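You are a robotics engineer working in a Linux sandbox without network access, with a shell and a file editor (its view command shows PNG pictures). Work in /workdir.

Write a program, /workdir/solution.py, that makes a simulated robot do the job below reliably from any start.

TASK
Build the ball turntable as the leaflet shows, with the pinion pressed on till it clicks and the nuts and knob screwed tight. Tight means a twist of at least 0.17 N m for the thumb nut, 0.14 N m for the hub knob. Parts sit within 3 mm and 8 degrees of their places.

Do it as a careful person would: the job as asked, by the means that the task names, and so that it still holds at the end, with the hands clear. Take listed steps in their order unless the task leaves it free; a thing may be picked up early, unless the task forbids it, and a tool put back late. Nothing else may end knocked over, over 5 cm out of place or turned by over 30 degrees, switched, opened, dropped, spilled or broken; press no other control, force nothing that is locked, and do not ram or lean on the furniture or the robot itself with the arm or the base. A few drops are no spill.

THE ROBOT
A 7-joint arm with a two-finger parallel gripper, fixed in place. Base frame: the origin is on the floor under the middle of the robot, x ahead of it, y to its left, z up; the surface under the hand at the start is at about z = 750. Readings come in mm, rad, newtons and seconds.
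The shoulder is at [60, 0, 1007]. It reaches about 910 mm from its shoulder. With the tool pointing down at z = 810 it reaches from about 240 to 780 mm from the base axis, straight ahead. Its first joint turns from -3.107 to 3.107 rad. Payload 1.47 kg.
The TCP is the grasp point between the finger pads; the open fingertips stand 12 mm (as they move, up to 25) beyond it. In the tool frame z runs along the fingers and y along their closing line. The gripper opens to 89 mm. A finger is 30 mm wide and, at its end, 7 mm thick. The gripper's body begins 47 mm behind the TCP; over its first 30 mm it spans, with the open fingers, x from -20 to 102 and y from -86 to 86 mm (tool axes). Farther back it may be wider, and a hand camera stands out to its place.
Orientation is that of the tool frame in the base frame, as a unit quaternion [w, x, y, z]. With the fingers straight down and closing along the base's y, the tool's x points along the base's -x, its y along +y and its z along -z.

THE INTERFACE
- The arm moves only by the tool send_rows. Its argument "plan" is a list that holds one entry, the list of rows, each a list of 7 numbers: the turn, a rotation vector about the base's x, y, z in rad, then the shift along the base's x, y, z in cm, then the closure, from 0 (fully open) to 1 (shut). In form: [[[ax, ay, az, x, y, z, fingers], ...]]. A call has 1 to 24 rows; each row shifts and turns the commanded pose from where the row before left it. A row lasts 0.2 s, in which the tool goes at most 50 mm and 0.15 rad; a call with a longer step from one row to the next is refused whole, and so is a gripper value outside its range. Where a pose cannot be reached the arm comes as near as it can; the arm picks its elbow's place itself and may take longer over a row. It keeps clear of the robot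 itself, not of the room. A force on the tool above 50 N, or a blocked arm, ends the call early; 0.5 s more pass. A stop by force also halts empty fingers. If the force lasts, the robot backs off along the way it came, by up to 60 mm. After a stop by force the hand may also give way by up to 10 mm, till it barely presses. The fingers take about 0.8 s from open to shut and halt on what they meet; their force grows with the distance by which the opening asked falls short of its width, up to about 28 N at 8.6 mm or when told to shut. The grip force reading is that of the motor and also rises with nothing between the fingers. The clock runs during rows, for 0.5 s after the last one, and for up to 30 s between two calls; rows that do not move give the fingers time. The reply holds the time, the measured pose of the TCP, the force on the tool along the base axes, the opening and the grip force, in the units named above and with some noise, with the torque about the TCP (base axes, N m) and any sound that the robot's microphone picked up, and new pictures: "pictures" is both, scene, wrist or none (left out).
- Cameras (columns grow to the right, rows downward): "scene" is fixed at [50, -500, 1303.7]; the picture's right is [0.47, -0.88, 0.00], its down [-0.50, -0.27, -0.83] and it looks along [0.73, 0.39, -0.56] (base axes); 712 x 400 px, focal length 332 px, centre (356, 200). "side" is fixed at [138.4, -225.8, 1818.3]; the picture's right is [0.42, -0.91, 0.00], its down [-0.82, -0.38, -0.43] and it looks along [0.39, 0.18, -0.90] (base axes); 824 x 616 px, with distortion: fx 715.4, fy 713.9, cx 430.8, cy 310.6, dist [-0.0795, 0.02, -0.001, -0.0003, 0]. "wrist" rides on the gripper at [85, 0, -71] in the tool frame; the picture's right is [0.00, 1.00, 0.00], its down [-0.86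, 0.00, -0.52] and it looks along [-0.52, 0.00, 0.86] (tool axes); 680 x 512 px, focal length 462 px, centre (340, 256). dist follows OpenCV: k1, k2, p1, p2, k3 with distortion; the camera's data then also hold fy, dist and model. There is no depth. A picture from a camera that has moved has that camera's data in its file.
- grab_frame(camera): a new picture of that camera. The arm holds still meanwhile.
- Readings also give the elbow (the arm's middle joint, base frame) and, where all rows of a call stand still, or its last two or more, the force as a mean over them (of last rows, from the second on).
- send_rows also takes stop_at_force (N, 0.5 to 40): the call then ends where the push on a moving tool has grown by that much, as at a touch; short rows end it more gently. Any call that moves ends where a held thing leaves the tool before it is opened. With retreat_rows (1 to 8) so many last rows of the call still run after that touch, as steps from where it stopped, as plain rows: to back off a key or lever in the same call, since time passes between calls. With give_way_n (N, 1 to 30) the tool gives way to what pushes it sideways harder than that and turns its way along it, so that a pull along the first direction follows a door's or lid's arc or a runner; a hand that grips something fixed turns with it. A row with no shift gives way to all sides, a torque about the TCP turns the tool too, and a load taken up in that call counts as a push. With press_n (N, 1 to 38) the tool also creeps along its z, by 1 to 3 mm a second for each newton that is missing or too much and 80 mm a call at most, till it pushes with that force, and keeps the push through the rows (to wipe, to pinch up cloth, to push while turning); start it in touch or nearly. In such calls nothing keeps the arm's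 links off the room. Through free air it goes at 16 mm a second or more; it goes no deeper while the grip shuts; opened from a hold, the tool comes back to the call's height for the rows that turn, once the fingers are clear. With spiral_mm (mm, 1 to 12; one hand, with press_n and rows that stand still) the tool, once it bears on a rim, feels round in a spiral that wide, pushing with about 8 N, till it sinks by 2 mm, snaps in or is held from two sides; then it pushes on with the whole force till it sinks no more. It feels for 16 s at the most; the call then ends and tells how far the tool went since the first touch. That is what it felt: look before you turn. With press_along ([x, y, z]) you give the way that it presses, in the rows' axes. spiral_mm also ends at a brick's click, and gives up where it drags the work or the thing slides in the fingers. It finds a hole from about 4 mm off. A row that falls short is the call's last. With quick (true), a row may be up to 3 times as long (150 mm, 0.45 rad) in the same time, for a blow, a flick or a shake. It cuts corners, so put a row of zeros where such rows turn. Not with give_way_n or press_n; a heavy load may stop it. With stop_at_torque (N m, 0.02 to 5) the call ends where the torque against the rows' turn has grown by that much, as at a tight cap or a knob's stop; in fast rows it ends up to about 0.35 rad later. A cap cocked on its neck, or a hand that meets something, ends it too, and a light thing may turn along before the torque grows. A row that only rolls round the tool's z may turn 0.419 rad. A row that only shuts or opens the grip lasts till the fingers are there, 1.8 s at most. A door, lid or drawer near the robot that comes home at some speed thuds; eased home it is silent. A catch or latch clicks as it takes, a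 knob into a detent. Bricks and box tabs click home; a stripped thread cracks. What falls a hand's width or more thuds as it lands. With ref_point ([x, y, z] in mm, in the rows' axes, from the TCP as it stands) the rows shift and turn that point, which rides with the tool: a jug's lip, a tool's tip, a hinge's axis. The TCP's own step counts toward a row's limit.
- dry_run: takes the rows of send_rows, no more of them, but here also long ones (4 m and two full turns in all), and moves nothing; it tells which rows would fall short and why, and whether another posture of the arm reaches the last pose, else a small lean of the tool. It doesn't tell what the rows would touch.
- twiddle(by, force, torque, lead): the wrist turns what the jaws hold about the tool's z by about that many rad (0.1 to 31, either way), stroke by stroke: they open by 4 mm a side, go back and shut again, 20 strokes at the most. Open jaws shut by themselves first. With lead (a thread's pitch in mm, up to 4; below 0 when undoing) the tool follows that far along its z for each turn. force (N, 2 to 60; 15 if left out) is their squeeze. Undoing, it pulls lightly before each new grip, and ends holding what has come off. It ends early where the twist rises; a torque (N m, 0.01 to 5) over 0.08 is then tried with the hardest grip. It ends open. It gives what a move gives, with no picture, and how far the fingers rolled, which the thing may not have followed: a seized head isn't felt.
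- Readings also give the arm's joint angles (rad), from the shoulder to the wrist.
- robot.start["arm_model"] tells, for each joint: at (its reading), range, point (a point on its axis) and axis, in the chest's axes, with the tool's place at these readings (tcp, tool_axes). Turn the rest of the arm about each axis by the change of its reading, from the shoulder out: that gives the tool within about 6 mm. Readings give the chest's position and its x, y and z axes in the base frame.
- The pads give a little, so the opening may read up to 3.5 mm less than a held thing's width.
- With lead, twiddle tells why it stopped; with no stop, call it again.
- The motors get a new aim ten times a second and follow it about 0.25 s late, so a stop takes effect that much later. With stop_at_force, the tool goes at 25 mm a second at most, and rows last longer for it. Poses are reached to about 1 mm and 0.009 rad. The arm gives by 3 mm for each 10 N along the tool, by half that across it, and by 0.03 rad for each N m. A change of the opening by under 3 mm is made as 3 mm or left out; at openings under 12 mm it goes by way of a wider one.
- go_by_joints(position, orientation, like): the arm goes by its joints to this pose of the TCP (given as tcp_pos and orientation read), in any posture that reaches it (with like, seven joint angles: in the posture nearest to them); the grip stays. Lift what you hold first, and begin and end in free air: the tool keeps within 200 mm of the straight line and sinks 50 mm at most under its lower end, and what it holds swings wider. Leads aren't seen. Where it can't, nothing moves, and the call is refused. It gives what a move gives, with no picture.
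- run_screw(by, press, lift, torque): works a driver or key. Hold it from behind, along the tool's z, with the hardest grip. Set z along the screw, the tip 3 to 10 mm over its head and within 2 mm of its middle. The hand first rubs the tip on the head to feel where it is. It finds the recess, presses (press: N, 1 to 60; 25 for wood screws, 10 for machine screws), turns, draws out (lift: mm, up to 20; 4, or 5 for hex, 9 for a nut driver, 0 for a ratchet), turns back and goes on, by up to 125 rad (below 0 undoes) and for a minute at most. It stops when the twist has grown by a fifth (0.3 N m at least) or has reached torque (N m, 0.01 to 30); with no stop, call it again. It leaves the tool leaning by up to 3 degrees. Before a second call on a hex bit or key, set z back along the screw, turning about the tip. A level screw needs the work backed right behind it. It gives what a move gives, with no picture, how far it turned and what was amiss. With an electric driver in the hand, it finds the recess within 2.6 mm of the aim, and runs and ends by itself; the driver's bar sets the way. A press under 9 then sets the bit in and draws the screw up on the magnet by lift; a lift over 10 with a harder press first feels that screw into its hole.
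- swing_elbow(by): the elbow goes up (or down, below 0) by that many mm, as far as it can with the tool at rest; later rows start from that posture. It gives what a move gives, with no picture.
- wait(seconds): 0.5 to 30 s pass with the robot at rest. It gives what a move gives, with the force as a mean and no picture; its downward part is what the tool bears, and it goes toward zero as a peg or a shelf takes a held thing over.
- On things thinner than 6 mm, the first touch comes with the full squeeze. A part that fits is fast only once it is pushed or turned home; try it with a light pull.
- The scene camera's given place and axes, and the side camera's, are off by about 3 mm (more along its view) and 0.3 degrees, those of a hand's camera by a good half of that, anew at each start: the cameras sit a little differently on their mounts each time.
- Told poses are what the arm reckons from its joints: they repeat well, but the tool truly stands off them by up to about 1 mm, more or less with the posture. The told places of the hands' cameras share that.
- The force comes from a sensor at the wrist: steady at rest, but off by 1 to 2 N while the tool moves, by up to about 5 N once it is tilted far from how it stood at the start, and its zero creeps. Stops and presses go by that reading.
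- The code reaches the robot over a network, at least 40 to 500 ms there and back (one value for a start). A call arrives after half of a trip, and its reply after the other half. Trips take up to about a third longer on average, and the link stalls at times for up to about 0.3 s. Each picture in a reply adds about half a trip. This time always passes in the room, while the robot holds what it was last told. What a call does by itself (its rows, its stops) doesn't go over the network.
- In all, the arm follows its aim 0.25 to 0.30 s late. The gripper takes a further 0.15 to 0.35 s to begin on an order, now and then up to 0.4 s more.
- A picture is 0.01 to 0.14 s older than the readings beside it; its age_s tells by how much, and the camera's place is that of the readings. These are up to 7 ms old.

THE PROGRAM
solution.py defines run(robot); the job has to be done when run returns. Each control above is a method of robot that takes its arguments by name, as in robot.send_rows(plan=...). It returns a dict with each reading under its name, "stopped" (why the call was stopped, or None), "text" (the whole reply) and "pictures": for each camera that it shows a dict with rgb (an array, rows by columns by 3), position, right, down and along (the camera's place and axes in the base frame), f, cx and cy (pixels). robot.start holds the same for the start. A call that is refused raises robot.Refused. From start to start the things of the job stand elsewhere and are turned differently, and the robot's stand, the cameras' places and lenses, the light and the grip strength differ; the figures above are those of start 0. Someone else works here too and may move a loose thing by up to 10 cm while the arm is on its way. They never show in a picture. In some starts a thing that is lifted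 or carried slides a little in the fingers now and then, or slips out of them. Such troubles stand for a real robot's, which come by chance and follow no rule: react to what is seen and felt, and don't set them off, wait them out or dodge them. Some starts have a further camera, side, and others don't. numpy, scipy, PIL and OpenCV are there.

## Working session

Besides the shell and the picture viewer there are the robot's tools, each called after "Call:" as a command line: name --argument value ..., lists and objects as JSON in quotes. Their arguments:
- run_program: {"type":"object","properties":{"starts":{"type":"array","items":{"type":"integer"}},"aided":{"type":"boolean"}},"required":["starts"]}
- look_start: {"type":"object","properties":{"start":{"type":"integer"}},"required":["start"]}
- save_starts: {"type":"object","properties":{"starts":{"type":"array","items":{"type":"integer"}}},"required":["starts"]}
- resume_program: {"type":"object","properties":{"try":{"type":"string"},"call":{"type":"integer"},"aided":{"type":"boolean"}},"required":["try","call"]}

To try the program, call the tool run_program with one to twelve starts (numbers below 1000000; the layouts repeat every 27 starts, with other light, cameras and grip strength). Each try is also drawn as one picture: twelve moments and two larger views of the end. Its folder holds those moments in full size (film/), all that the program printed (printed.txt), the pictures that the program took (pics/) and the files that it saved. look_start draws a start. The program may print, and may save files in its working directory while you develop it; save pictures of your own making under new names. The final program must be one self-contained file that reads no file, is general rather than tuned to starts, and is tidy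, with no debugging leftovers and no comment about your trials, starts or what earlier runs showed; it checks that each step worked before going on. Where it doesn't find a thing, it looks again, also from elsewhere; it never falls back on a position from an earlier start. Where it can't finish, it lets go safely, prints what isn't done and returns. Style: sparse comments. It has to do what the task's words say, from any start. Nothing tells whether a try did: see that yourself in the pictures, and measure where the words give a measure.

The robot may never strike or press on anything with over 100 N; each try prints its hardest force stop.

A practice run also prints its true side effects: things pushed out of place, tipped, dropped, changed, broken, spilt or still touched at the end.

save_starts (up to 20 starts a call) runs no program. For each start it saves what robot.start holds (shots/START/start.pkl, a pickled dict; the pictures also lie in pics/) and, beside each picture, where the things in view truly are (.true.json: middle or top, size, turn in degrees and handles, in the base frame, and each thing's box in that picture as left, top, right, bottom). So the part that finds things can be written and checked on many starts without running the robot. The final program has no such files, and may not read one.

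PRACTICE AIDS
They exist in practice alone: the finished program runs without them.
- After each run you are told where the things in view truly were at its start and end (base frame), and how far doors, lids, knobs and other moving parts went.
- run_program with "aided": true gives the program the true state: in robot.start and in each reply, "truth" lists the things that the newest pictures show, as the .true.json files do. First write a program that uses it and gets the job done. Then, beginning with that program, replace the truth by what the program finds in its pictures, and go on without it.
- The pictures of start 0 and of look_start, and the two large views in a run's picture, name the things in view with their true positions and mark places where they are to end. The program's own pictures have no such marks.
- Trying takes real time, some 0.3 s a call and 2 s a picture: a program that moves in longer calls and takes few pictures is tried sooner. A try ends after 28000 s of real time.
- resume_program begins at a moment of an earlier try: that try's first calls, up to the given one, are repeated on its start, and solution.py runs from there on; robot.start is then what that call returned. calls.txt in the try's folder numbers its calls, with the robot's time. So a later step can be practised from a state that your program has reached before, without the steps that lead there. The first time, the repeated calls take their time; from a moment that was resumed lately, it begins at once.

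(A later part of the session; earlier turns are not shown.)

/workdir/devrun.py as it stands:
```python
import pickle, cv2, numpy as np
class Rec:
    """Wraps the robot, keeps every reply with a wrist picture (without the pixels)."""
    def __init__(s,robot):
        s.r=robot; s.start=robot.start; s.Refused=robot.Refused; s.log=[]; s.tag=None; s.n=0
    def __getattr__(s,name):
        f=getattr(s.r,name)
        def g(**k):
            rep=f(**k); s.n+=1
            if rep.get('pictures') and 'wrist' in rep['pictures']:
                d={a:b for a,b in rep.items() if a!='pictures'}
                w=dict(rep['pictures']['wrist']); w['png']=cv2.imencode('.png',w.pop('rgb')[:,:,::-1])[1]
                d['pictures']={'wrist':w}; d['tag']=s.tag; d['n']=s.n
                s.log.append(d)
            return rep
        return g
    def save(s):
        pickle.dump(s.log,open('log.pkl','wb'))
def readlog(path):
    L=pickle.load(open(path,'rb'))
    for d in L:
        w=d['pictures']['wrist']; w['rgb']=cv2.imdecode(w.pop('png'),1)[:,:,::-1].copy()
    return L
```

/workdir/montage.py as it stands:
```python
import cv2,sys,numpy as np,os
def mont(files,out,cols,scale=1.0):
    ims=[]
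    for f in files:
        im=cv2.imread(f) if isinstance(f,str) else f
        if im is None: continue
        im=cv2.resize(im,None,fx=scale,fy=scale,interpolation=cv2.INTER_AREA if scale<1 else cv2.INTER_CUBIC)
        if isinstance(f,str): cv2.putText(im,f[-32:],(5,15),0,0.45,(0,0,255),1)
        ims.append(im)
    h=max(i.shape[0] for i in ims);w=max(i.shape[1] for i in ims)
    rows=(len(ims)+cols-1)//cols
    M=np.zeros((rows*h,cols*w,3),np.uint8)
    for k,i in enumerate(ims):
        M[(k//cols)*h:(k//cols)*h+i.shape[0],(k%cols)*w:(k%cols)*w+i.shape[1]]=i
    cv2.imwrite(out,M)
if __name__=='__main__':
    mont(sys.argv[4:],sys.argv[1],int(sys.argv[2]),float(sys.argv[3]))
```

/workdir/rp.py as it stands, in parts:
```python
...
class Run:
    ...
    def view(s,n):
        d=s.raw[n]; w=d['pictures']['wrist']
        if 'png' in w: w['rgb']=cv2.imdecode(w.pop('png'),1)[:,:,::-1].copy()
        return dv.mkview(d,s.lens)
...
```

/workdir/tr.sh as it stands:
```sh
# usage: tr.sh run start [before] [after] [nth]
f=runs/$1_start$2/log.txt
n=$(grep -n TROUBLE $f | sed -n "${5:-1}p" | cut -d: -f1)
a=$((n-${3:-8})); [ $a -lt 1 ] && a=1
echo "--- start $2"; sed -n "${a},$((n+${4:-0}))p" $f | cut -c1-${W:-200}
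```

Call:
run_program --starts '[57,64,75,77,79,63,78,56,68,89,60,61]'

```text
start 57: the program ran to its end; ended at 1348 s after 421 calls; force stops 0; side effects: none; picture: runs/020_start57/film.png
truly, at the start (base frame, mm): pancake stepper middle [466.0, 514.0, 774.0], turned -167.0 degrees; double gear middle [612.0, 507.0, 765.0], turned -139.0 degrees; ball bearing middle [568.0, 415.0, 767.0], turned -90.0 degrees; big gear middle [658.0, 358.0, 774.0], turned -90.0 degrees; spacer tube middle [518.0, 294.0, 779.0], turned 76.0 degrees; spacer tube middle [487.0, 313.0, 779.0], turned -131.0 degrees; bridge plate middle [538.0, 355.0, 767.0], turned 0.0 degrees; round platter middle [640.0, -12.0, 766.0], turned -90.0 degrees; ball stand middle [741.0, -117.0, 768.0], turned 25.0 degrees; practice ball middle [492.0, 30.0, 777.0], turned -90.0 degrees; ball stand middle [530.0, -69.0, 771.0], turned -91.0 degrees; practice ball middle [361.0, -53.0, 770.0], turned 36.0 degrees; ball stand middle [559.0, -132.0, 771.0], turned -90.0 degrees; practice ball middle [395.0, -158.0, 770.0], turned 133.0 degrees; thumb nut middle [689.0, 252.0, 762.0], turned -10.0 degrees; thumb nut middle [682.0, 175.0, 762.0], turned -90.0 degrees
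truly, at the end (base frame, mm): pancake stepper middle [580.0, 225.0, 786.0], turned -90.0 degrees; double gear middle [580.0, 187.0, 804.0], turned -117.0 degrees; ball bearing middle [580.0, 140.0, 799.0], turned -120.0 degrees; big gear middle [580.0, 140.0, 821.0], turned -120.0 degrees; spacer tube middle [538.0, 187.0, 791.0], turned -43.0 degrees; spacer tube middle [622.0, 187.0, 791.0], turned -113.0 degrees; bridge plate middle [580.0, 187.0, 816.0], turned 0.0 degrees; round platter middle [580.0, 140.0, 850.0], turned 35.0 degrees; ball stand middle [561.0, 99.0, 861.0], turned -116.0 degrees; practice ball middle [627.0, 145.0, 894.0], turned -167.0 degrees; ball stand middle [627.0, 145.0, 861.0], turned 4.0 degrees; practice ball middle [553.0, 178.0, 894.0], turned 72.0 degrees; ball stand middle [553.0, 178.0, 861.0], turned -38.0 degrees; practice ball middle [561.0, 99.0, 894.0], turned 139.0 degrees; thumb nut middle [622.0, 187.0, 825.0], turned 29.0 degrees; thumb nut middle [538.0, 187.0, 825.0], turned -51.0 degrees
pinion: there is no room for the hand
pinion: there is no room for the hand
platter: it doesn't sit right
The turntable is built.

start 64: the program ran to its end; ended at 1400 s after 401 calls; force stops 0; side effects: none; picture: runs/020_start64/film.png
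truly, at the start (base frame, mm): pancake stepper middle [394.0, 191.0, 768.0], turned 13.0 degrees; double gear middle [579.0, 291.0, 765.0], turned -57.0 degrees; ball bearing middle [568.0, 215.0, 767.0], turned -90.0 degrees; big gear middle [658.0, 158.0, 774.0], turned -90.0 degrees; spacer tube middle [685.0, 280.0, 779.0], turned -90.0 degrees; spacer tube middle [685.0, 234.0, 779.0], turned -90.0 degrees; bridge plate middle [538.0, 155.0, 767.0], turned 0.0 degrees; round platter middle [640.0, -212.0, 766.0], turned -90.0 degrees; ball stand middle [694.0, -383.0, 769.0], turned 149.0 degrees; practice ball middle [461.0, -1.0, 776.0], turned -68.0 degrees; ball stand middle [637.0, -315.0, 771.0], turned -116.0 degrees; practice ball middle [393.0, -218.0, 770.0], turned -12.0 degrees; ball stand middle [573.0, -354.0, 771.0], turned -172.0 degrees; practice ball middle [444.0, -385.0, 770.0], turned -110.0 degrees; thumb nut middle [682.0, 30.0, 762.0], turned -90.0 degrees; thumb nut middle [682.0, -25.0, 762.0], turned -90.0 degrees
truly, at the end (base frame, mm): pancake stepper middle [580.0, 24.0, 786.0], turned -90.0 degrees; double gear middle [580.0, -14.0, 804.0], turned -72.0 degrees; ball bearing middle [580.0, -60.0, 799.0], turned -120.0 degrees; big gear middle [580.0, -60.0, 821.0], turned -120.0 degrees; spacer tube middle [622.0, -14.0, 791.0], turned -24.0 degrees; spacer tube middle [538.0, -14.0, 791.0], turned -161.0 degrees; bridge plate middle [580.0, -14.0, 816.0], turned 0.0 degrees; round platter middle [580.0, -60.0, 850.0], turned -90.0 degrees; ball stand middle [557.0, -100.0, 861.0], turned 105.0 degrees; practice ball middle [627.0, -60.0, 894.0], turned 171.0 degrees; ball stand middle [627.0, -60.0, 861.0], turned 3.0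 degrees; practice ball middle [557.0, -20.0, 894.0], turned 33.0 degrees; ball stand middle [557.0, -20.0, 861.0], turned -126.0 degrees; practice ball middle [557.0, -100.0, 894.0], turned -126.0 degrees; thumb nut middle [538.0, -14.0, 825.0], turned -48.0 degrees; thumb nut middle [622.0, -14.0, 825.0], turned 97.0 degrees
pinion: it isn't where it was seen
platter: it slipped out of the fingers
The turntable is built.

start 75: the program ran to its end; ended at 1363 s after 398 calls; force stops 0; side effects: none; picture: runs/020_start75/film.png
truly, at the start (base frame, mm): pancake stepper middle [492.0, 331.0, 772.0], turned -45.0 degrees; double gear middle [635.0, 396.0, 765.0], turned -62.0 degrees; ball bearing middle [618.0, 315.0, 767.0], turned -90.0 degrees; big gear middle [705.0, 240.0, 774.0], turned 9.0 degrees; spacer tube middle [735.0, 380.0, 779.0], turned -90.0 degrees; spacer tube middle [533.0, 153.0, 779.0], turned -31.0 degrees; bridge plate middle [588.0, 255.0, 767.0], turned 0.0 degrees; round platter middle [690.0, -112.0, 766.0], turned -90.0 degrees; ball stand middle [779.0, -254.0, 769.0], turned -8.0 degrees; practice ball middle [517.0, -47.0, 776.0], turned 64.0 degrees; ball stand middle [677.0, -232.0, 771.0], turned -90.0 degrees; practice ball middle [435.0, -142.0, 770.0], turned -24.0 degrees; ball stand middle [573.0, -213.0, 771.0], turned 21.0 degrees; practice ball middle [441.0, -281.0, 770.0], turned -115.0 degrees; thumb nut middle [732.0, 114.0, 762.0], turned -65.0 degrees; thumb nut middle [739.0, 57.0, 762.0], turned -85.0 degrees
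truly, at the end (base frame, mm): pancake stepper middle [630.0, 125.0, 786.0], turned -90.0 degrees; double gear middle [630.0, 86.0, 804.0], turned -83.0 degrees; ball bearing middle [630.0, 41.0, 799.0], turned -120.0 degrees; big gear middle [630.0, 40.0, 821.0], turned -23.0 degrees; spacer tube middle [672.0, 87.0, 791.0], turned -23.0 degrees; spacer tube middle [588.0, 86.0, 791.0], turned -31.0 degrees; bridge plate middle [629.0, 87.0, 816.0], turned 1.0 degrees; round platter middle [630.0, 40.0, 850.0], turned 31.0 degrees; ball stand middle [607.0, 0.0, 861.0], turned 68.0 degrees; practice ball middle [676.0, 41.0, 894.0], turned -11.0 degrees; ball stand middle [606.0, 80.0, 861.0], turned -29.0 degrees; practice ball middle [606.0, 80.0, 894.0], turned 36.0 degrees; ball stand middle [676.0, 41.0, 861.0], turned 142.0 degrees; practice ball middle [607.0, 0.0, 894.0], turned -69.0 degrees; thumb nut middle [672.0, 87.0, 825.0], turned 5.0 degrees; thumb nut middle [588.0, 87.0, 825.0], turned -49.0 degrees
The turntable is built.

start 77: the program ran to its end; ended at 1844 s after 349 calls; force stops 0; side effects: none; picture: runs/020_start77/film.png
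truly, at the start (base frame, mm): pancake stepper middle [384.0, 241.0, 768.0], turned -123.0 degrees; double gear middle [603.0, 412.0, 765.0], turned -72.0 degrees; ball bearing middle [568.0, 315.0, 767.0], turned -90.0 degrees; big gear middle [658.0, 258.0, 774.0], turned -90.0 degrees; spacer tube middle [677.0, 372.0, 779.0], turned -72.0 degrees; spacer tube middle [685.0, 334.0, 779.0], turned -90.0 degrees; bridge plate middle [538.0, 255.0, 767.0], turned 0.0 degrees; round platter middle [640.0, -112.0, 766.0], turned -90.0 degrees; ball stand middle [719.0, -249.0, 771.0], turned 4.0 degrees; practice ball middle [515.0, -83.0, 776.0], turned 69.0 degrees; ball stand middle [627.0, -232.0, 771.0], turned -90.0 degrees; practice ball middle [433.0, -286.0, 770.0], turned 4.0 degrees; ball stand middle [559.0, -232.0, 771.0], turned -90.0 degrees; practice ball middle [405.0, -154.0, 770.0], turned -25.0 degrees; thumb nut middle [687.0, 183.0, 762.0], turned 29.0 degrees; thumb nut middle [682.0, 75.0, 762.0], turned -90.0 degrees
truly, at the end (base frame, mm): pancake stepper middle [581.0, 125.0, 786.0], turned -90.0 degrees; double gear middle [580.0, 87.0, 804.0], turned -93.0 degrees; ball bearing middle [580.0, 40.0, 799.0], turned -120.0 degrees; big gear middle [658.0, 258.0, 774.0], turned -90.0 degrees; spacer tube middle [677.0, 372.0, 779.0], turned -72.0 degrees; spacer tube middle [685.0, 334.0, 779.0], turned -90.0 degrees; bridge plate middle [538.0, 255.0, 767.0], turned 0.0 degrees; round platter middle [640.0, -112.0, 766.0], turned -90.0 degrees; ball stand middle [719.0, -249.0, 771.0], turned 4.0 degrees; practice ball middle [515.0, -83.0, 776.0], turned 69.0 degrees; ball stand middle [627.0, -232.0, 771.0], turned -90.0 degrees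; practice ball middle [433.0, -286.0, 770.0], turned 4.0 degrees; ball stand middle [559.0, -232.0, 771.0], turned -90.0 degrees; practice ball middle [405.0, -154.0, 770.0], turned -25.0 degrees; thumb nut middle [687.0, 183.0, 762.0], turned 29.0 degrees; thumb nut middle [682.0, 75.0, 762.0], turned -90.0 degrees
pinion: there is no room for the hand
pinion: it is nowhere to be seen
pinion: it is nowhere to be seen
pinion: it isn't where it was seen
pinion: it is nowhere to be seen
pinion: it is nowhere to be seen
pinion: it is nowhere to be seen
pinion: it is nowhere to be seen
pinion: it isn't where it was seen
pinion: it is nowhere to be seen
pinion: it is nowhere to be seen
pinion: it isn't where it was seen
Stopped at pinion: it isn't where it was seen. Not done: pinion, big gear, spacer tube, spacer tube, bridge, thumb nut, thumb nut, platter, knob, ball stand, ball stand, ball stand, ball, ball, ball.

start 79: the program ran to its end; ended at 1182 s after 373 calls; force stops 0; side effects: none; picture: runs/020_start79/film.png
truly, at the start (base frame, mm): pancake stepper middle [341.0, 107.0, 768.0], turned -72.0 degrees; double gear middle [553.0, 233.0, 765.0], turned -148.0 degrees; ball bearing middle [568.0, 165.0, 767.0], turned -90.0 degrees; big gear middle [658.0, 108.0, 774.0], turned -90.0 degrees; spacer tube middle [685.0, 230.0, 779.0], turned -90.0 degrees; spacer tube middle [685.0, 184.0, 779.0], turned -90.0 degrees; bridge plate middle [538.0, 105.0, 767.0], turned 0.0 degrees; round platter middle [640.0, -262.0, 766.0], turned -90.0 degrees; ball stand middle [705.0, -368.0, 771.0], turned -39.0 degrees; practice ball middle [464.0, -29.0, 776.0], turned -18.0 degrees; ball stand middle [523.0, -256.0, 771.0], turned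 83.0 degrees; practice ball middle [346.0, -319.0, 770.0], turned -42.0 degrees; ball stand middle [559.0, -382.0, 771.0], turned -90.0 degrees; practice ball middle [394.0, -400.0, 770.0], turned 54.0 degrees; thumb nut middle [682.0, -20.0, 762.0], turned -90.0 degrees; thumb nut middle [682.0, -75.0, 762.0], turned -90.0 degrees
truly, at the end (base frame, mm): pancake stepper middle [580.0, -25.0, 786.0], turned -90.0 degrees; double gear middle [580.0, -63.0, 804.0], turned -157.0 degrees; ball bearing middle [580.0, -110.0, 799.0], turned -120.0 degrees; big gear middle [580.0, -110.0, 821.0], turned -120.0 degrees; spacer tube middle [622.0, -63.0, 791.0], turned -26.0 degrees; spacer tube middle [538.0, -64.0, 791.0], turned -158.0 degrees; bridge plate middle [580.0, -64.0, 816.0], turned 0.0 degrees; round platter middle [580.0, -110.0, 850.0], turned 30.0 degrees; ball stand middle [557.0, -70.0, 861.0], turned -41.0 degrees; practice ball middle [626.0, -110.0, 894.0], turned -109.0 degrees; ball stand middle [626.0, -110.0, 861.0], turned -158.0 degrees; practice ball middle [557.0, -70.0, 894.0], turned 17.0 degrees; ball stand middle [557.0, -149.0, 861.0], turned 75.0 degrees; practice ball middle [557.0, -149.0, 894.0], turned 84.0 degrees; thumb nut middle [538.0, -63.0, 825.0], turned -36.0 degrees; thumb nut middle [622.0, -63.0, 825.0], turned 84.0 degrees
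The turntable is built.

start 63: the program ran to its end; ended at 1277 s after 387 calls; force stops 0; side effects: none; picture: runs/020_start63/film.png
truly, at the start (base frame, mm): pancake stepper middle [511.0, 241.0, 773.0], turned 108.0 degrees; double gear middle [602.0, 175.0, 765.0], turned -90.0 degrees; ball bearing middle [568.0, 115.0, 767.0], turned -90.0 degrees; big gear middle [658.0, 58.0, 774.0], turned -90.0 degrees; spacer tube middle [496.0, 20.0, 779.0], turned 170.0 degrees; spacer tube middle [460.0, 18.0, 779.0], turned -66.0 degrees; bridge plate middle [538.0, 55.0, 767.0], turned 0.0 degrees; round platter middle [640.0, -312.0, 766.0], turned -90.0 degrees; ball stand middle [690.0, -479.0, 769.0], turned -97.0 degrees; practice ball middle [492.0, -270.0, 777.0], turned -90.0 degrees; ball stand middle [627.0, -432.0, 771.0], turned -90.0 degrees; practice ball middle [333.0, -429.0, 770.0], turned 167.0 degrees; ball stand middle [540.0, -440.0, 771.0], turned -48.0 degrees; practice ball middle [410.0, -356.0, 770.0], turned 81.0 degrees; thumb nut middle [682.0, -70.0, 762.0], turned -90.0 degrees; thumb nut middle [682.0, -114.0, 762.0], turned 114.0 degrees
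truly, at the end (base frame, mm): pancake stepper middle [580.0, -76.0, 786.0], turned -90.0 degrees; double gear middle [580.0, -113.0, 804.0], turned -120.0 degrees; ball bearing middle [580.0, -160.0, 799.0], turned -105.0 degrees; big gear middle [580.0, -160.0, 821.0], turned -120.0 degrees; spacer tube middle [538.0, -114.0, 791.0], turned -144.0 degrees; spacer tube middle [621.0, -113.0, 791.0], turned -65.0 degrees; bridge plate middle [580.0, -114.0, 816.0], turned 0.0 degrees; round platter middle [579.0, -160.0, 850.0], turned 30.0 degrees; ball stand middle [626.0, -160.0, 861.0], turned -143.0 degrees; practice ball middle [557.0, -120.0, 894.0], turned 15.0 degrees; ball stand middle [557.0, -120.0, 861.0], turned -90.0 degrees; practice ball middle [626.0, -160.0, 894.0], turned 166.0 degrees; ball stand middle [556.0, -199.0, 861.0], turned 26.0 degrees; practice ball middle [556.0, -199.0, 894.0], turned 110.0 degrees; thumb nut middle [538.0, -113.0, 825.0], turned 159.0 degrees; thumb nut middle [622.0, -113.0, 825.0], turned -73.0 degrees
The turntable is built.

start 78: the program ran to its end; ended at 1401 s after 437 calls; force stops 0; side effects: none; picture: runs/020_start78/film.png
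truly, at the start (base frame, mm): pancake stepper middle [473.0, 253.0, 772.0], turned 34.0 degrees; double gear middle [602.0, 175.0, 765.0], turned -90.0 degrees; ball bearing middle [568.0, 115.0, 767.0], turned -90.0 degrees; big gear middle [658.0, 58.0, 774.0], turned -90.0 degrees; spacer tube middle [685.0, 180.0, 779.0], turned -90.0 degrees; spacer tube middle [685.0, 134.0, 779.0], turned -90.0 degrees; bridge plate middle [538.0, 55.0, 767.0], turned 0.0 degrees; round platter middle [640.0, -312.0, 766.0], turned -90.0 degrees; ball stand middle [705.0, -450.0, 771.0], turned 90.0 degrees; practice ball middle [459.0, -63.0, 776.0], turned -165.0 degrees; ball stand middle [526.0, -365.0, 771.0], turned -174.0 degrees; practice ball middle [411.0, -436.0, 770.0], turned -148.0 degrees; ball stand middle [568.0, -431.0, 771.0], turned 57.0 degrees; practice ball middle [567.0, -511.0, 770.0], turned 83.0 degrees; thumb nut middle [682.0, -70.0, 762.0], turned -90.0 degrees; thumb nut middle [682.0, -125.0, 762.0], turned -90.0 degrees
truly, at the end (base frame, mm): pancake stepper middle [580.0, -76.0, 786.0], turned -90.0 degrees; double gear middle [580.0, -114.0, 804.0], turned 30.0 degrees; ball bearing middle [580.0, -160.0, 799.0], turned -105.0 degrees; big gear middle [580.0, -160.0, 821.0], turned -120.0 degrees; spacer tube middle [622.0, -114.0, 791.0], turned -25.0 degrees; spacer tube middle [538.0, -113.0, 791.0], turned -159.0 degrees; bridge plate middle [579.0, -114.0, 816.0], turned 0.0 degrees; round platter middle [580.0, -160.0, 850.0], turned -90.0 degrees; ball stand middle [557.0, -200.0, 861.0], turned 180.0 degrees; practice ball middle [626.0, -160.0, 894.0], turned 134.0 degrees; ball stand middle [626.0, -160.0, 861.0], turned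 -70.0 degrees; practice ball middle [557.0, -200.0, 894.0], turned -118.0 degrees; ball stand middle [556.0, -120.0, 861.0], turned 101.0 degrees; practice ball middle [556.0, -120.0, 894.0], turned 68.0 degrees; thumb nut middle [538.0, -114.0, 825.0], turned 162.0 degrees; thumb nut middle [622.0, -114.0, 825.0], turned 99.0 degrees
big gear: it isn't where it was seen
platter: it slipped out of the fingers
platter: it doesn't sit right
The turntable is built.

start 56: the program ran to its end; ended at 1217 s after 366 calls; force stops 0; side effects: none; picture: runs/020_start56/film.png
truly, at the start (base frame, mm): pancake stepper middle [484.0, 338.0, 773.0], turned -148.0 degrees; double gear middle [602.0, 275.0, 765.0], turned -90.0 degrees; ball bearing middle [568.0, 215.0, 767.0], turned -90.0 degrees; big gear middle [658.0, 138.0, 774.0], turned -22.0 degrees; spacer tube middle [685.0, 280.0, 779.0], turned -90.0 degrees; spacer tube middle [677.0, 244.0, 779.0], turned -141.0 degrees; bridge plate middle [538.0, 155.0, 767.0], turned 0.0 degrees; round platter middle [675.0, -226.0, 766.0], turned -93.0 degrees; ball stand middle [737.0, -379.0, 768.0], turned 17.0 degrees; practice ball middle [492.0, -170.0, 777.0], turned -90.0 degrees; ball stand middle [627.0, -332.0, 771.0], turned -90.0 degrees; practice ball middle [377.0, -366.0, 770.0], turned -92.0 degrees; ball stand middle [559.0, -332.0, 771.0], turned -90.0 degrees; practice ball middle [345.0, -275.0, 770.0], turned -104.0 degrees; thumb nut middle [682.0, 30.0, 762.0], turned -90.0 degrees; thumb nut middle [682.0, -25.0, 762.0], turned -90.0 degrees
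truly, at the end (base frame, mm): pancake stepper middle [580.0, 25.0, 786.0], turned -90.0 degrees; double gear middle [580.0, -14.0, 804.0], turned -120.0 degrees; ball bearing middle [581.0, -60.0, 799.0], turned -105.0 degrees; big gear middle [581.0, -60.0, 821.0], turned -52.0 degrees; spacer tube middle [622.0, -14.0, 791.0], turned -23.0 degrees; spacer tube middle [539.0, -13.0, 791.0], turned 145.0 degrees; bridge plate middle [581.0, -13.0, 816.0], turned 0.0 degrees; round platter middle [581.0, -60.0, 850.0], turned -90.0 degrees; ball stand middle [558.0, -99.0, 861.0], turned 128.0 degrees; practice ball middle [627.0, -60.0, 894.0], turned -29.0 degrees; ball stand middle [627.0, -60.0, 861.0], turned 30.0 degrees; practice ball middle [558.0, -99.0, 894.0], turned -61.0 degrees; ball stand middle [558.0, -19.0, 861.0], turned -31.0 degrees; practice ball middle [558.0, -19.0, 894.0], turned -58.0 degrees; thumb nut middle [622.0, -14.0, 825.0], turned -35.0 degrees; thumb nut middle [538.0, -14.0, 825.0], turned -63.0 degrees
The turntable is built.

start 68: the program ran to its end; ended at 1226 s after 387 calls; force stops 0; side effects: none; picture: runs/020_start68/film.png
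truly, at the start (base frame, mm): pancake stepper middle [375.0, 289.0, 768.0], turned -53.0 degrees; double gear middle [627.0, 371.0, 765.0], turned 179.0 degrees; ball bearing middle [568.0, 315.0, 767.0], turned -90.0 degrees; big gear middle [658.0, 258.0, 774.0], turned -90.0 degrees; spacer tube middle [685.0, 380.0, 779.0], turned -90.0 degrees; spacer tube middle [685.0, 334.0, 779.0], turned -90.0 degrees; bridge plate middle [538.0, 255.0, 767.0], turned 0.0 degrees; round platter middle [640.0, -112.0, 766.0], turned -90.0 degrees; ball stand middle [691.0, -284.0, 768.0], turned -43.0 degrees; practice ball middle [509.0, -110.0, 776.0], turned 83.0 degrees; ball stand middle [611.0, -228.0, 771.0], turned 178.0 degrees; practice ball middle [311.0, -165.0, 770.0], turned 101.0 degrees; ball stand middle [543.0, -215.0, 771.0], turned -89.0 degrees; practice ball middle [472.0, -185.0, 776.0], turned -155.0 degrees; thumb nut middle [682.0, 130.0, 762.0], turned -90.0 degrees; thumb nut middle [682.0, 75.0, 762.0], turned -90.0 degrees
truly, at the end (base frame, mm): pancake stepper middle [580.0, 124.0, 786.0], turned -90.0 degrees; double gear middle [580.0, 87.0, 804.0], turned 85.0 degrees; ball bearing middle [580.0, 40.0, 799.0], turned -120.0 degrees; big gear middle [580.0, 40.0, 821.0], turned -120.0 degrees; spacer tube middle [538.0, 86.0, 791.0], turned -156.0 degrees; spacer tube middle [622.0, 86.0, 791.0], turned -92.0 degrees; bridge plate middle [580.0, 86.0, 816.0], turned 0.0 degrees; round platter middle [580.0, 40.0, 850.0], turned 33.0 degrees; ball stand middle [559.0, -1.0, 861.0], turned -58.0 degrees; practice ball middle [627.0, 42.0, 894.0], turned 115.0 degrees; ball stand middle [627.0, 42.0, 861.0], turned -166.0 degrees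; practice ball middle [559.0, -1.0, 894.0], turned 134.0 degrees; ball stand middle [555.0, 80.0, 861.0], turned -11.0 degrees; practice ball middle [555.0, 79.0, 894.0], turned -93.0 degrees; thumb nut middle [538.0, 86.0, 825.0], turned -23.0 degrees; thumb nut middle [622.0, 86.0, 825.0], turned 99.0 degrees
The turntable is built.

start 89: the program ran to its end; ended at 1977 s after 510 calls; force stops 0; side effects: none; picture: runs/020_start89/film.png
truly, at the start (base frame, mm): pancake stepper middle [445.0, 525.0, 773.0], turned 121.0 degrees; double gear middle [586.0, 475.0, 765.0], turned -164.0 degrees; ball bearing middle [568.0, 415.0, 767.0], turned -90.0 degrees; big gear middle [658.0, 358.0, 774.0], turned -90.0 degrees; spacer tube middle [435.0, 240.0, 756.0], turned 86.0 degrees; spacer tube middle [685.0, 434.0, 779.0], turned -90.0 degrees; bridge plate middle [538.0, 355.0, 767.0], turned 0.0 degrees; round platter middle [666.0, -16.0, 766.0], turned -92.0 degrees; ball stand middle [735.0, -140.0, 768.0], turned 163.0 degrees; practice ball middle [507.0, 6.0, 776.0], turned 115.0 degrees; ball stand middle [627.0, -132.0, 771.0], turned -90.0 degrees; practice ball middle [317.0, -118.0, 770.0], turned 110.0 degrees; ball stand middle [559.0, -132.0, 771.0], turned -90.0 degrees; practice ball middle [499.0, -79.0, 776.0], turned -178.0 degrees; thumb nut middle [682.0, 230.0, 762.0], turned -90.0 degrees; thumb nut middle [682.0, 175.0, 762.0], turned -90.0 degrees
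truly, at the end (base frame, mm): pancake stepper middle [580.0, 224.0, 786.0], turned -90.0 degrees; double gear middle [580.0, 186.0, 804.0], turned -153.0 degrees; ball bearing middle [580.0, 140.0, 799.0], turned -106.0 degrees; big gear middle [580.0, 140.0, 821.0], turned -91.0 degrees; spacer tube middle [622.0, 186.0, 791.0], turned 23.0 degrees; spacer tube middle [538.0, 186.0, 791.0], turned -134.0 degrees; bridge plate middle [581.0, 186.0, 816.0], turned -1.0 degrees; round platter middle [580.0, 139.0, 850.0], turned -89.0 degrees; ball stand middle [637.0, 42.0, 773.0], turned -43.0 degrees; practice ball middle [507.0, 6.0, 776.0], turned 115.0 degrees; ball stand middle [627.0, 140.0, 861.0], turned -44.0 degrees; practice ball middle [317.0, -118.0, 770.0], turned 110.0 degrees; ball stand middle [556.0, 179.0, 861.0], turned -43.0 degrees; practice ball middle [499.0, -79.0, 776.0], turned -178.0 degrees; thumb nut middle [538.0, 186.0, 825.0], turned -40.0 degrees; thumb nut middle [622.0, 186.0, 825.0], turned 101.0 degrees
spacer tube: it isn't where it was seen
spacer tube: it isn't where it was seen
ball stand: it slipped out of the fingers
ball stand: there is no way to take it
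ball stand: there is no way to take it
ball stand: there is no way to take it
ball stand: there is no way to take it
ball stand: there is no way to take it
ball stand: there is no way to take it
ball stand: there is no way to take it
ball stand: there is no way to take it
ball stand: there is no way to take it
ball stand: there is no way to take it
ball stand: there is no way to take it
Stopped at ball stand: there is no way to take it. Not done: ball stand, ball, ball, ball.

start 60: the program ran to its end; ended at 1324 s after 424 calls; force stops 0; side effects: none; picture: runs/020_start60/film.png
truly, at the start (base frame, mm): pancake stepper middle [415.0, 95.0, 768.0], turned 29.0 degrees; double gear middle [620.0, 262.0, 765.0], turned -63.0 degrees; ball bearing middle [568.0, 165.0, 767.0], turned -90.0 degrees; big gear middle [658.0, 108.0, 774.0], turned -90.0 degrees; spacer tube middle [685.0, 230.0, 779.0], turned -90.0 degrees; spacer tube middle [685.0, 184.0, 779.0], turned -90.0 degrees; bridge plate middle [538.0, 105.0, 767.0], turned 0.0 degrees; round platter middle [640.0, -262.0, 766.0], turned -90.0 degrees; ball stand middle [695.0, -382.0, 771.0], turned -90.0 degrees; practice ball middle [481.0, -131.0, 776.0], turned -96.0 degrees; ball stand middle [627.0, -382.0, 771.0], turned -90.0 degrees; practice ball middle [397.0, -383.0, 770.0], turned 92.0 degrees; ball stand middle [559.0, -382.0, 771.0], turned -90.0 degrees; practice ball middle [359.0, -266.0, 770.0], turned 2.0 degrees; thumb nut middle [682.0, -20.0, 762.0], turned -90.0 degrees; thumb nut middle [682.0, -75.0, 762.0], turned -90.0 degrees
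truly, at the end (base frame, mm): pancake stepper middle [581.0, -25.0, 786.0], turned -90.0 degrees; double gear middle [580.0, -64.0, 804.0], turned -97.0 degrees; ball bearing middle [580.0, -110.0, 799.0], turned -120.0 degrees; big gear middle [580.0, -110.0, 821.0], turned -120.0 degrees; spacer tube middle [622.0, -64.0, 791.0], turned 35.0 degrees; spacer tube middle [538.0, -64.0, 791.0], turned -158.0 degrees; bridge plate middle [580.0, -64.0, 816.0], turned 0.0 degrees; round platter middle [580.0, -110.0, 850.0], turned 26.0 degrees; ball stand middle [626.0, -113.0, 861.0], turned -50.0 degrees; practice ball middle [560.0, -69.0, 894.0], turned 140.0 degrees; ball stand middle [554.0, -148.0, 861.0], turned -49.0 degrees; practice ball middle [626.0, -113.0, 894.0], turned 88.0 degrees; ball stand middle [560.0, -69.0, 861.0], turned 101.0 degrees; practice ball middle [554.0, -148.0, 894.0], turned 42.0 degrees; thumb nut middle [538.0, -64.0, 825.0], turned -37.0 degrees; thumb nut middle [622.0, -64.0, 825.0], turned 99.0 degrees
motor: it slipped out of the fingers
The turntable is built.

start 61: the program ran to its end; ended at 1285 s after 386 calls; force stops 0; side effects: none; picture: runs/020_start61/film.png
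truly, at the start (base frame, mm): pancake stepper middle [385.0, 160.0, 768.0], turned 30.0 degrees; double gear middle [629.0, 241.0, 765.0], turned 32.0 degrees; ball bearing middle [568.0, 215.0, 767.0], turned -90.0 degrees; big gear middle [658.0, 158.0, 774.0], turned -90.0 degrees; spacer tube middle [502.0, 113.0, 779.0], turned -62.0 degrees; spacer tube middle [461.0, 42.0, 779.0], turned 121.0 degrees; bridge plate middle [538.0, 155.0, 767.0], turned 0.0 degrees; round platter middle [640.0, -212.0, 766.0], turned -90.0 degrees; ball stand middle [700.0, -326.0, 771.0], turned 110.0 degrees; practice ball middle [473.0, -73.0, 776.0], turned -60.0 degrees; ball stand middle [627.0, -332.0, 771.0], turned -90.0 degrees; practice ball middle [393.0, -336.0, 770.0], turned -111.0 degrees; ball stand middle [564.0, -324.0, 771.0], turned -173.0 degrees; practice ball middle [494.0, -210.0, 776.0], turned 125.0 degrees; thumb nut middle [682.0, 30.0, 762.0], turned -90.0 degrees; thumb nut middle [682.0, -25.0, 762.0], turned -90.0 degrees
truly, at the end (base frame, mm): pancake stepper middle [580.0, 24.0, 786.0], turned -90.0 degrees; double gear middle [580.0, -14.0, 804.0], turned 173.0 degrees; ball bearing middle [580.0, -60.0, 799.0], turned -134.0 degrees; big gear middle [580.0, -60.0, 821.0], turned -119.0 degrees; spacer tube middle [538.0, -14.0, 791.0], turned -155.0 degrees; spacer tube middle [622.0, -13.0, 791.0], turned -179.0 degrees; bridge plate middle [581.0, -14.0, 816.0], turned 0.0 degrees; round platter middle [580.0, -60.0, 850.0], turned 30.0 degrees; ball stand middle [627.0, -60.0, 861.0], turned 64.0 degrees; practice ball middle [557.0, -20.0, 894.0], turned -165.0 degrees; ball stand middle [557.0, -20.0, 861.0], turned -15.0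 degrees; practice ball middle [557.0, -100.0, 894.0], turned -82.0 degrees; ball stand middle [557.0, -100.0, 861.0], turned -175.0 degrees; practice ball middle [627.0, -60.0, 894.0], turned 156.0 degrees; thumb nut middle [622.0, -13.0, 825.0], turned -36.0 degrees; thumb nut middle [538.0, -13.0, 825.0], turned 107.0 degrees
ball stand: it isn't where it was seen
The turntable is built.
```

```bash
cd /workdir && cp -r src src_v2; W=170 sh tr.sh 020 77 22 22 1; W=170 sh tr.sh 020 57 16 3 1
```

```text
--- start 77
    hold [ 1.1 -0.1 32.9] sup 0.78 n 116 world [580.7  87.4 795.6] t[ 0.1 -0.1] y-14.7
    height 0.3
  #59  2   t=139 [580.4  86.4 828.4] F [-0.2  0.  -0.3] gap 28.8  
  #60  3   t=140 [579.8  86.2 840.9] F [-0.3  0.1 -0.5] gap 28.8  
  #61  3  pic t=141 [579.6  86.  868.4] F [ 0.1  0.1 -0.4] gap 28.8  
  #62  11  pic t=144 [554.6  43.9 871.7] F [-1.  -0.4 -1. ] gap 88.4  
    at_seat double gear [ 0.2 -0.   0.2] [580.5  87.3 795.4] t[-0.  0.] y8.1 m 0.68
DONE double gear t=144 cpu=29
== pinion
  #63  16  pic t=149 [478.9 362.7 823.3] F [ 0.6 -0.7 -0.3] gap 88.4  
    meas pinion [455.7 407.5 751.4] t[ -0.5 -26.6] y30.8 m 0.45
    plan [448.8 407.8 780.8] t[ -0.5 -26.6] y-179.2 INV 38 
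  #64  24   t=156 [439.2 408.6 797.7] F [-1.4  0.7 -0.8] gap 37.6  
  #65  1  pic t=157 [439.2 408.6 797.9] F [-1.4  0.7 -0.7] gap 37.6  
    meas pinion [456.7 407.4 757.9] t[ -0.  -30.5] y30.8 m 0.54
    plan [449.  407.5 784.7] t[ -0.  -30.5] y-179.2 INV 38 
  #66  1   t=161 [436.5 408.6 803.3] F [-1.7  0.9 -0.9] gap 37.6  
  #67  3 stop_at=6  t=162 [447.8 408.3 784.2] F [-1.8  1.1 -0.6] gap 37.6  
  #68  2   t=164 [448.  408.2 784.2] F [-1.9  1.  -0.6] gap 20.0  
  #69  2 stop_at=15  t=165 [447.8 408.6 794.5] F [-1.7  1.3 -1. ] gap 20.0  
  #70  3  pic t=167 [447.8 408.4 809.4] F [-1.4  1.2 -1. ] gap 20.0  
    hold [-5.8  0.  27.3] sup 0.90 n 58 world [456.3 408.2 782.8] t[ -0.3 -30.5] y30.4
TROUBLE in line_up there is no room for the hand
  #71  24  pic t=168 [440.5 403.1 809.5] F [-1.7  0.9 -1. ] gap 0.0 STOP row 4: the held thing left the tool 
  #72  4   t=170 [440.5 403.1 809.4] F [-1.5  0.9 -1. ] gap 0.0  
TROUBLE in check_grip it slipped out of the fingers
  #73  13  pic t=174 [537.3 146.  868.8] F [-1.1  1.6 -0.3] gap 88.8  
  #74  8   t=176 [ 537.3  146.3 1050.8] F [-1.2  1.7 -0.4] gap 88.8  
  #75 go_by_joints    t=179 [ 490.   131.9 1056.9] F [ 0.5 -0.1 -0.3] gap 88.8  
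  #76  9  pic t=182 [580.4 110.4 884.6] F [ 0.1  0.2 -0.2] gap 88.8  
    at_seat pinion [-0.8  0.3  6.4] [580.  121.9 801.9] t[ 0. -0.] y9.4 m 0.02
  #77  13  pic t=185 [ 483.3  355.5 1075. ] F [-0.6 -0.9 -0.9] gap 88.8  
  #78  8  pic t=188 [ 482.3  201.4 1081. ] F [-0.4 -0.6 -1. ] gap 88.8  
  #79  8  pic t=190 [ 481.8   49.4 1089.3] F [-0.3 -0.3 -0.9] gap 88.8  
  #80  8  pic t=193 [ 479.7 -100.3 1099.7] F [-0.2  0.2 -0.6] gap 88.8  
  #81  7  pic t=195 [ 478.4 -233.2 1108.7] F [-0.1  0.2 -0.6] gap 88.8  
LIST ball [515 -82 776] t0 m0.80; bridge [537 256 768] t0 m0.78; mb nut [687 184 763] t0 m0.74; mb nut [682  76 763] t0 m0.74; ball [ 433 -287  767] t0 m0.71; knob [682  
  #82  24   t=231 [ 448.4 -203.5 1108.8] F [0.5 1.  0.7] gap 88.8  
  #83  14  pic t=234 [ 437.8 -193.3  956. ] F [1.2 1.5 1. ] gap 88.8  
  #84  15  pic t=238 [ 630.6 -192.7  956. ] F [-0.6  1.8  0. ] gap 88.8  
  #85  20  pic t=243 [ 360.2 -111.3  955.9] F [-1.3  0.4 -1. ] gap 88.8  
  #86  10  pic t=246 [ 630.8 -132.   955.9] F [-0.7 -0.1 -0.8] gap 88.8  
  #87  24   t=252 [380.6 126.1 955.5] F [-0.4  1.5  0.5] gap 88.8  
  #88  1  pic t=252 [380.7 126.  955.5] F [-0.3  1.7  0.6] gap 88.8  
  #89  20  pic t=257 [609.3  47.9 955.8] F [-1.   0.7 -1. ] gap 88.8  
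--- start 57
  #65  8  pic t=160 [579.9 134.5 870.3] F [-0.2  0.1  0.7] gap 88.4  
    at_seat double gear [0.2 0.3 0.1] [580.3 186.9 795. ] t[-0.  0.] y7.3 m 0.49
DONE double gear t=160 cpu=29
== pinion
  #66  12  pic t=163 [361.  330.5 820.5] F [-0.4  0.3  0.6] gap 88.4  
    meas pinion [337.4 375.3 748.6] t[ 0. -0.] y8.2 m 0.62
    plan [334.7 381.8 778. ] t[ 0. -0.] y-66.8 INV 38 
  #67  9  pic t=167 [333.4 379.8 796.1] F [0.1 0.  0.9] gap 37.6  
    meas pinion [337.3 375.2 750. ] t[0. 0.] y8.0 m 0.74
    plan [334.6 381.6 777. ] t[0. 0.] y-67.0 INV 38 
  #68  1   t=170 [333.2 379.8 798.3] F [-0.2 -0.1  0.7] gap 37.6  
  #69  4 stop_at=6  t=171 [334. 380. 776.] F [0.  0.1 0.8] gap 37.6  
  #70  2   t=173 [334.  380.1 776.3] F [-0.1  0.1  0.9] gap 19.9  
  #71  2 stop_at=15  t=174 [333.6 379.9 785.9] F [0.2 0.2 0.1] gap 19.9  
  #72  3  pic t=176 [333.8 380.1 801.2] F [0.2 0.1 0. ] gap 19.9  
    hold [-6.2  0.  26.2] sup 0.97 n 58 world [336.2 374.5 775. ] t[-0.1  0.1] y8.6
TROUBLE in line_up there is no room for the hand
  #73  7  pic t=178 [369.5 378.6 790.8] F [-0.2  0.3  0.3] gap 19.9  
    hold [-6.2  0.  26.2] sup 1.00 n 58 world [373.8 374.2 764.6] t[-0.1  0. ] y30.1
  #74  1   t=179 [369.8 378.8 783.2] F [0.2 0.1 0.5] gap 19.9  
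```

```bash
cd /workdir && W=330 sh tr.sh 020 89 12 16 3;  W=150 sh tr.sh 020 57 22 14 3
```

```text
--- start 89
  #350  12  pic t=1358 [ 737.  -144.   818.9] F [ 0.1  0.1 -0.5] gap 50.4  
    meas ball stand [ 733.5 -140.3  754. ] t[-0.4 12.2] y0.2 m 0.61
    plan [ 736.9 -141.3  792.6] t[2.6 1.1] y14.9 INV 51 
  #351  1   t=1360 [ 736.5 -144.3  820.8] F [ 0.4  0.1 -0.3] gap 50.4  
  #352  3 stop_at=6  t=1362 [ 736.1 -143.4  793. ] F [ 0.4  0.4 -0.2] gap 50.4  
  #353  2   t=1364 [ 736.  -143.4  793. ] F [ 0.3  0.3 -0.1] gap 32.4  
  #354  2 stop_at=15  t=1365 [ 736.  -143.3  803.3] F [ 0.6  0.2 -0.4] gap 32.4  
  #355  3  pic t=1366 [ 736.1 -142.9  817.6] F [ 0.3  0.2 -0.5] gap 32.4  
    hold [ 1.3  0.1 39.8] sup 0.79 n 149 world [ 734.2 -141.3  777.8] t[-0.5 13. ] y-0.1
  #356  24   t=1372 [625.    3.6 929.6] F [ 0.2  0.3 -0.3] gap 32.4  
  #357  17  pic t=1373 [602.3  37.7 929.4] F [0.5 0.2 0. ] gap 0.0 STOP row 5: the held thing left the tool heard=thud
  #358  4   t=1375 [602.2  37.9 929.2] F [ 0.2  0.2 -0.5] gap 0.0  
TROUBLE in check_grip it slipped out of the fingers
  #359  13  pic t=1378 [513.9 124.1 928.4] F [ 0.6  0.  -0.2] gap 88.8  
  #360  22  pic t=1383 [557.4  87.8 944.1] F [ 0.5 -0.1 -0.1] gap 88.8  
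    at_seat ball stand [-0.2 -0.9  9. ] [557.6  98.2 854.9] t[-0. -0.] y1.1 m 0.00
  #361  12  pic t=1387 [ 527.1  318.4 1070.6] F [ 0.5  0.2 -0.8] gap 88.8  
  #362  8  pic t=1389 [ 527.   163.9 1074.1] F [ 0.3  0.  -0.4] gap 88.8  
  #363  8  pic t=1391 [ 527.3    9.9 1081.4] F [ 0.5  0.  -0.6] gap 88.8  
  #364  8  pic t=1394 [ 526.5 -141.3 1090.8] F [ 0.4  0.  -0.5] gap 88.8  
  #365  7  pic t=1396 [ 525.9 -276.6 1100.8] F [ 0.5 -0.1 -0.3] gap 88.8  
LIST ball [499 -80 776] t0 m0.81; ball [507   5 776] t0 m0.80; ball [ 317 -119  768] t0 m0.69;  stand [638  41 772] t97 m0.62
  #366  16  pic t=1405 [637.1  -8.8 840.1] F [ 0.6 -0.2 -0.3] gap 88.8  
    meas ball stand [627.8  31.  774.1] t[ 61.1 -55.6] y47.7 INV m 0.58
    NO PLAN
    NO PLAN
TROUBLE in approach there is no way to take it
  #367  8  pic t=1408 [556.9  49.1 928.4] F [ 0.5  0.1 -0.5] gap 88.8  
  #368  24   t=1413 [561.6  96.5 944.8] F [ 1.   0.  -0.3] gap 88.8  
--- start 57
  #264  24  pic t=867 [581.4 140.1 912. ] F [0.  0.5 0.6] gap 22.9  
    hold [-0.2  0.1 36.3] sup 0.67 n 358 world [581.3 139.8 875.7] t[-0.2 -0.2] y119.8
    follow base [580.5 186.8 768.2] t[-0.1  0. ] y0.1 sup 0.75 n 44
  #265  1   t=868 [581.6 140.  904.4] F [0.  0.7 0. ] gap 22.9  
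  #266  2   t=869 [581.7 140.1 904.8] F [0.2 0.8 0.4] gap 22.9  
  #267  2   t=870 [581.1 140.3 905. ] F [0.1 0.3 0.4] gap 22.9  
    lined up, height 28.4 drop 0 tool [581.1 140.3 905. ] t[-0.1  0.1] y-121.3 INV
  #268  10 stop_at=5  t=872 [581.1 140.3 897. ] F [0.3 0.5 1.8] gap 22.9 STOP row 5: force 
  #269  2  pic t=873 [581.  140.2 897. ] F [0.1 0.5 1.6] gap 22.9  
    hold [-0.2  0.1 36.3] sup 0.67 n 356 world [580.9 139.9 860.7] t[-0.2 -0.1] y119.9
    height 20.5
  #270  6 press_n=8 spiral_=3  t=880 [579.8 140.7 875.9] F [0.1 0.3 2. ] gap 22.5 STOP row 6: it sank and bears again, or is held from two sides the t
  #271  2  pic t=881 [579.9 140.8 875.9] F [0.  0.3 1.6] gap 22.5  
    hold [-0.5 -0.2 36. ] sup 0.46 n 351 world [579.9 140.4 839.9] t[-0.5 -0. ] y120.4
    height -0.3
  #272  2   t=882 [579.9 140.7 875.9] F [0.  0.2 1.3] gap 32.8  
  #273  4   t=884 [579.9 140.6 888.4] F [-0.1  0.3  1.1] gap 32.8  
  #274  3  pic t=886 [579.4 140.7 915.7] F [0.  0.7 1.3] gap 32.8  
  #275  8  pic t=888 [555.7  97.4 917.4] F [0.4 1.1 1.5] gap 88.8  
    at_seat platter [-0.7 -0.1 -0.5] [579.9 140.3 839.7] t[-0.  -0.1] y5.4 m 0.53
  #276  19  pic t=896 [590.2 134.4 933.6] F [-0.1  0.3  1.3] gap 88.8  
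    at_seat platter [-0.3  0.  -0.5] [580.3 140.4 839.7] t[ 0.  -0.1] y5.4 m 0.52
TROUBLE in fit_part it doesn't sit right
  #277  15  pic t=902 [580.2  90.4 917.7] F [-0.1  1.   1.2] gap 88.8  
  #278  24   t=908 [585.  138.8 933.4] F [0.3 1.2 1.2] gap 88.8  
  #279  9  pic t=911 [586.4 150.7 933.7] F [0.1 0.5 1.2] gap 88.8  
    at_seat platter [-0.4  0.2 -0.7] [580.2 140.6 839.5] t[-0.  -0.2] y4.4 m 0.50
DONE platter t=911 cpu=92
== knob
  #280  20  pic t=918 [640.  141.2 881.7] F [0.  0.5 1.2] gap 88.8  
    meas knob [681.9 115.8 755.4] t[0. 0.] y0.1 m 0.43
    plan [674.9 115.8 788.2] t[0. 0.] y-179.9 INV 43.8 
  #281  13  pic t=924 [673.8 116.7 808.7] F [0.  0.5 1.1] gap 44.1  
    meas knob [681.8 115.6 755.8] t[ 0. -0.] y0.1 m 0.46
    plan [674.8 115.6 788.5] t[ 0. -0.] y-179.9 INV 43.8 
  #282  1   t=927 [673.6 116.8 808.7] F [0.  0.5 1.1] gap 44.1  
  #283  4 stop_at=6  t=929 [673.9 116.7 788.2] F [0.1 0.6 1.5] gap 44.1  
```

```bash
cd /workdir && cat > v.py <<'E'
from rp import *
r=Run('020',77)
ims=[r.view(n).raw[:,:,::-1].copy() for n in (70,71,77,78)]
r=Run('020',89)
ims+=[r.view(n).raw[:,:,::-1].copy() for n in (363,366)]
mont(ims,'pics/x.png',3,0.8)
E
python3 v.py; grep LIST runs/020_start77/log.txt | grep -o "pinion[^;]*" | tr '\n' ';'
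```

```text
pinion [454 406 756] t0 m0.20;pinion [ 526 -273  771] t95 m0.16;pinion [ 452 -238  754] t90 m0.14;pinion [488 483 761] t90 m0.13;
```

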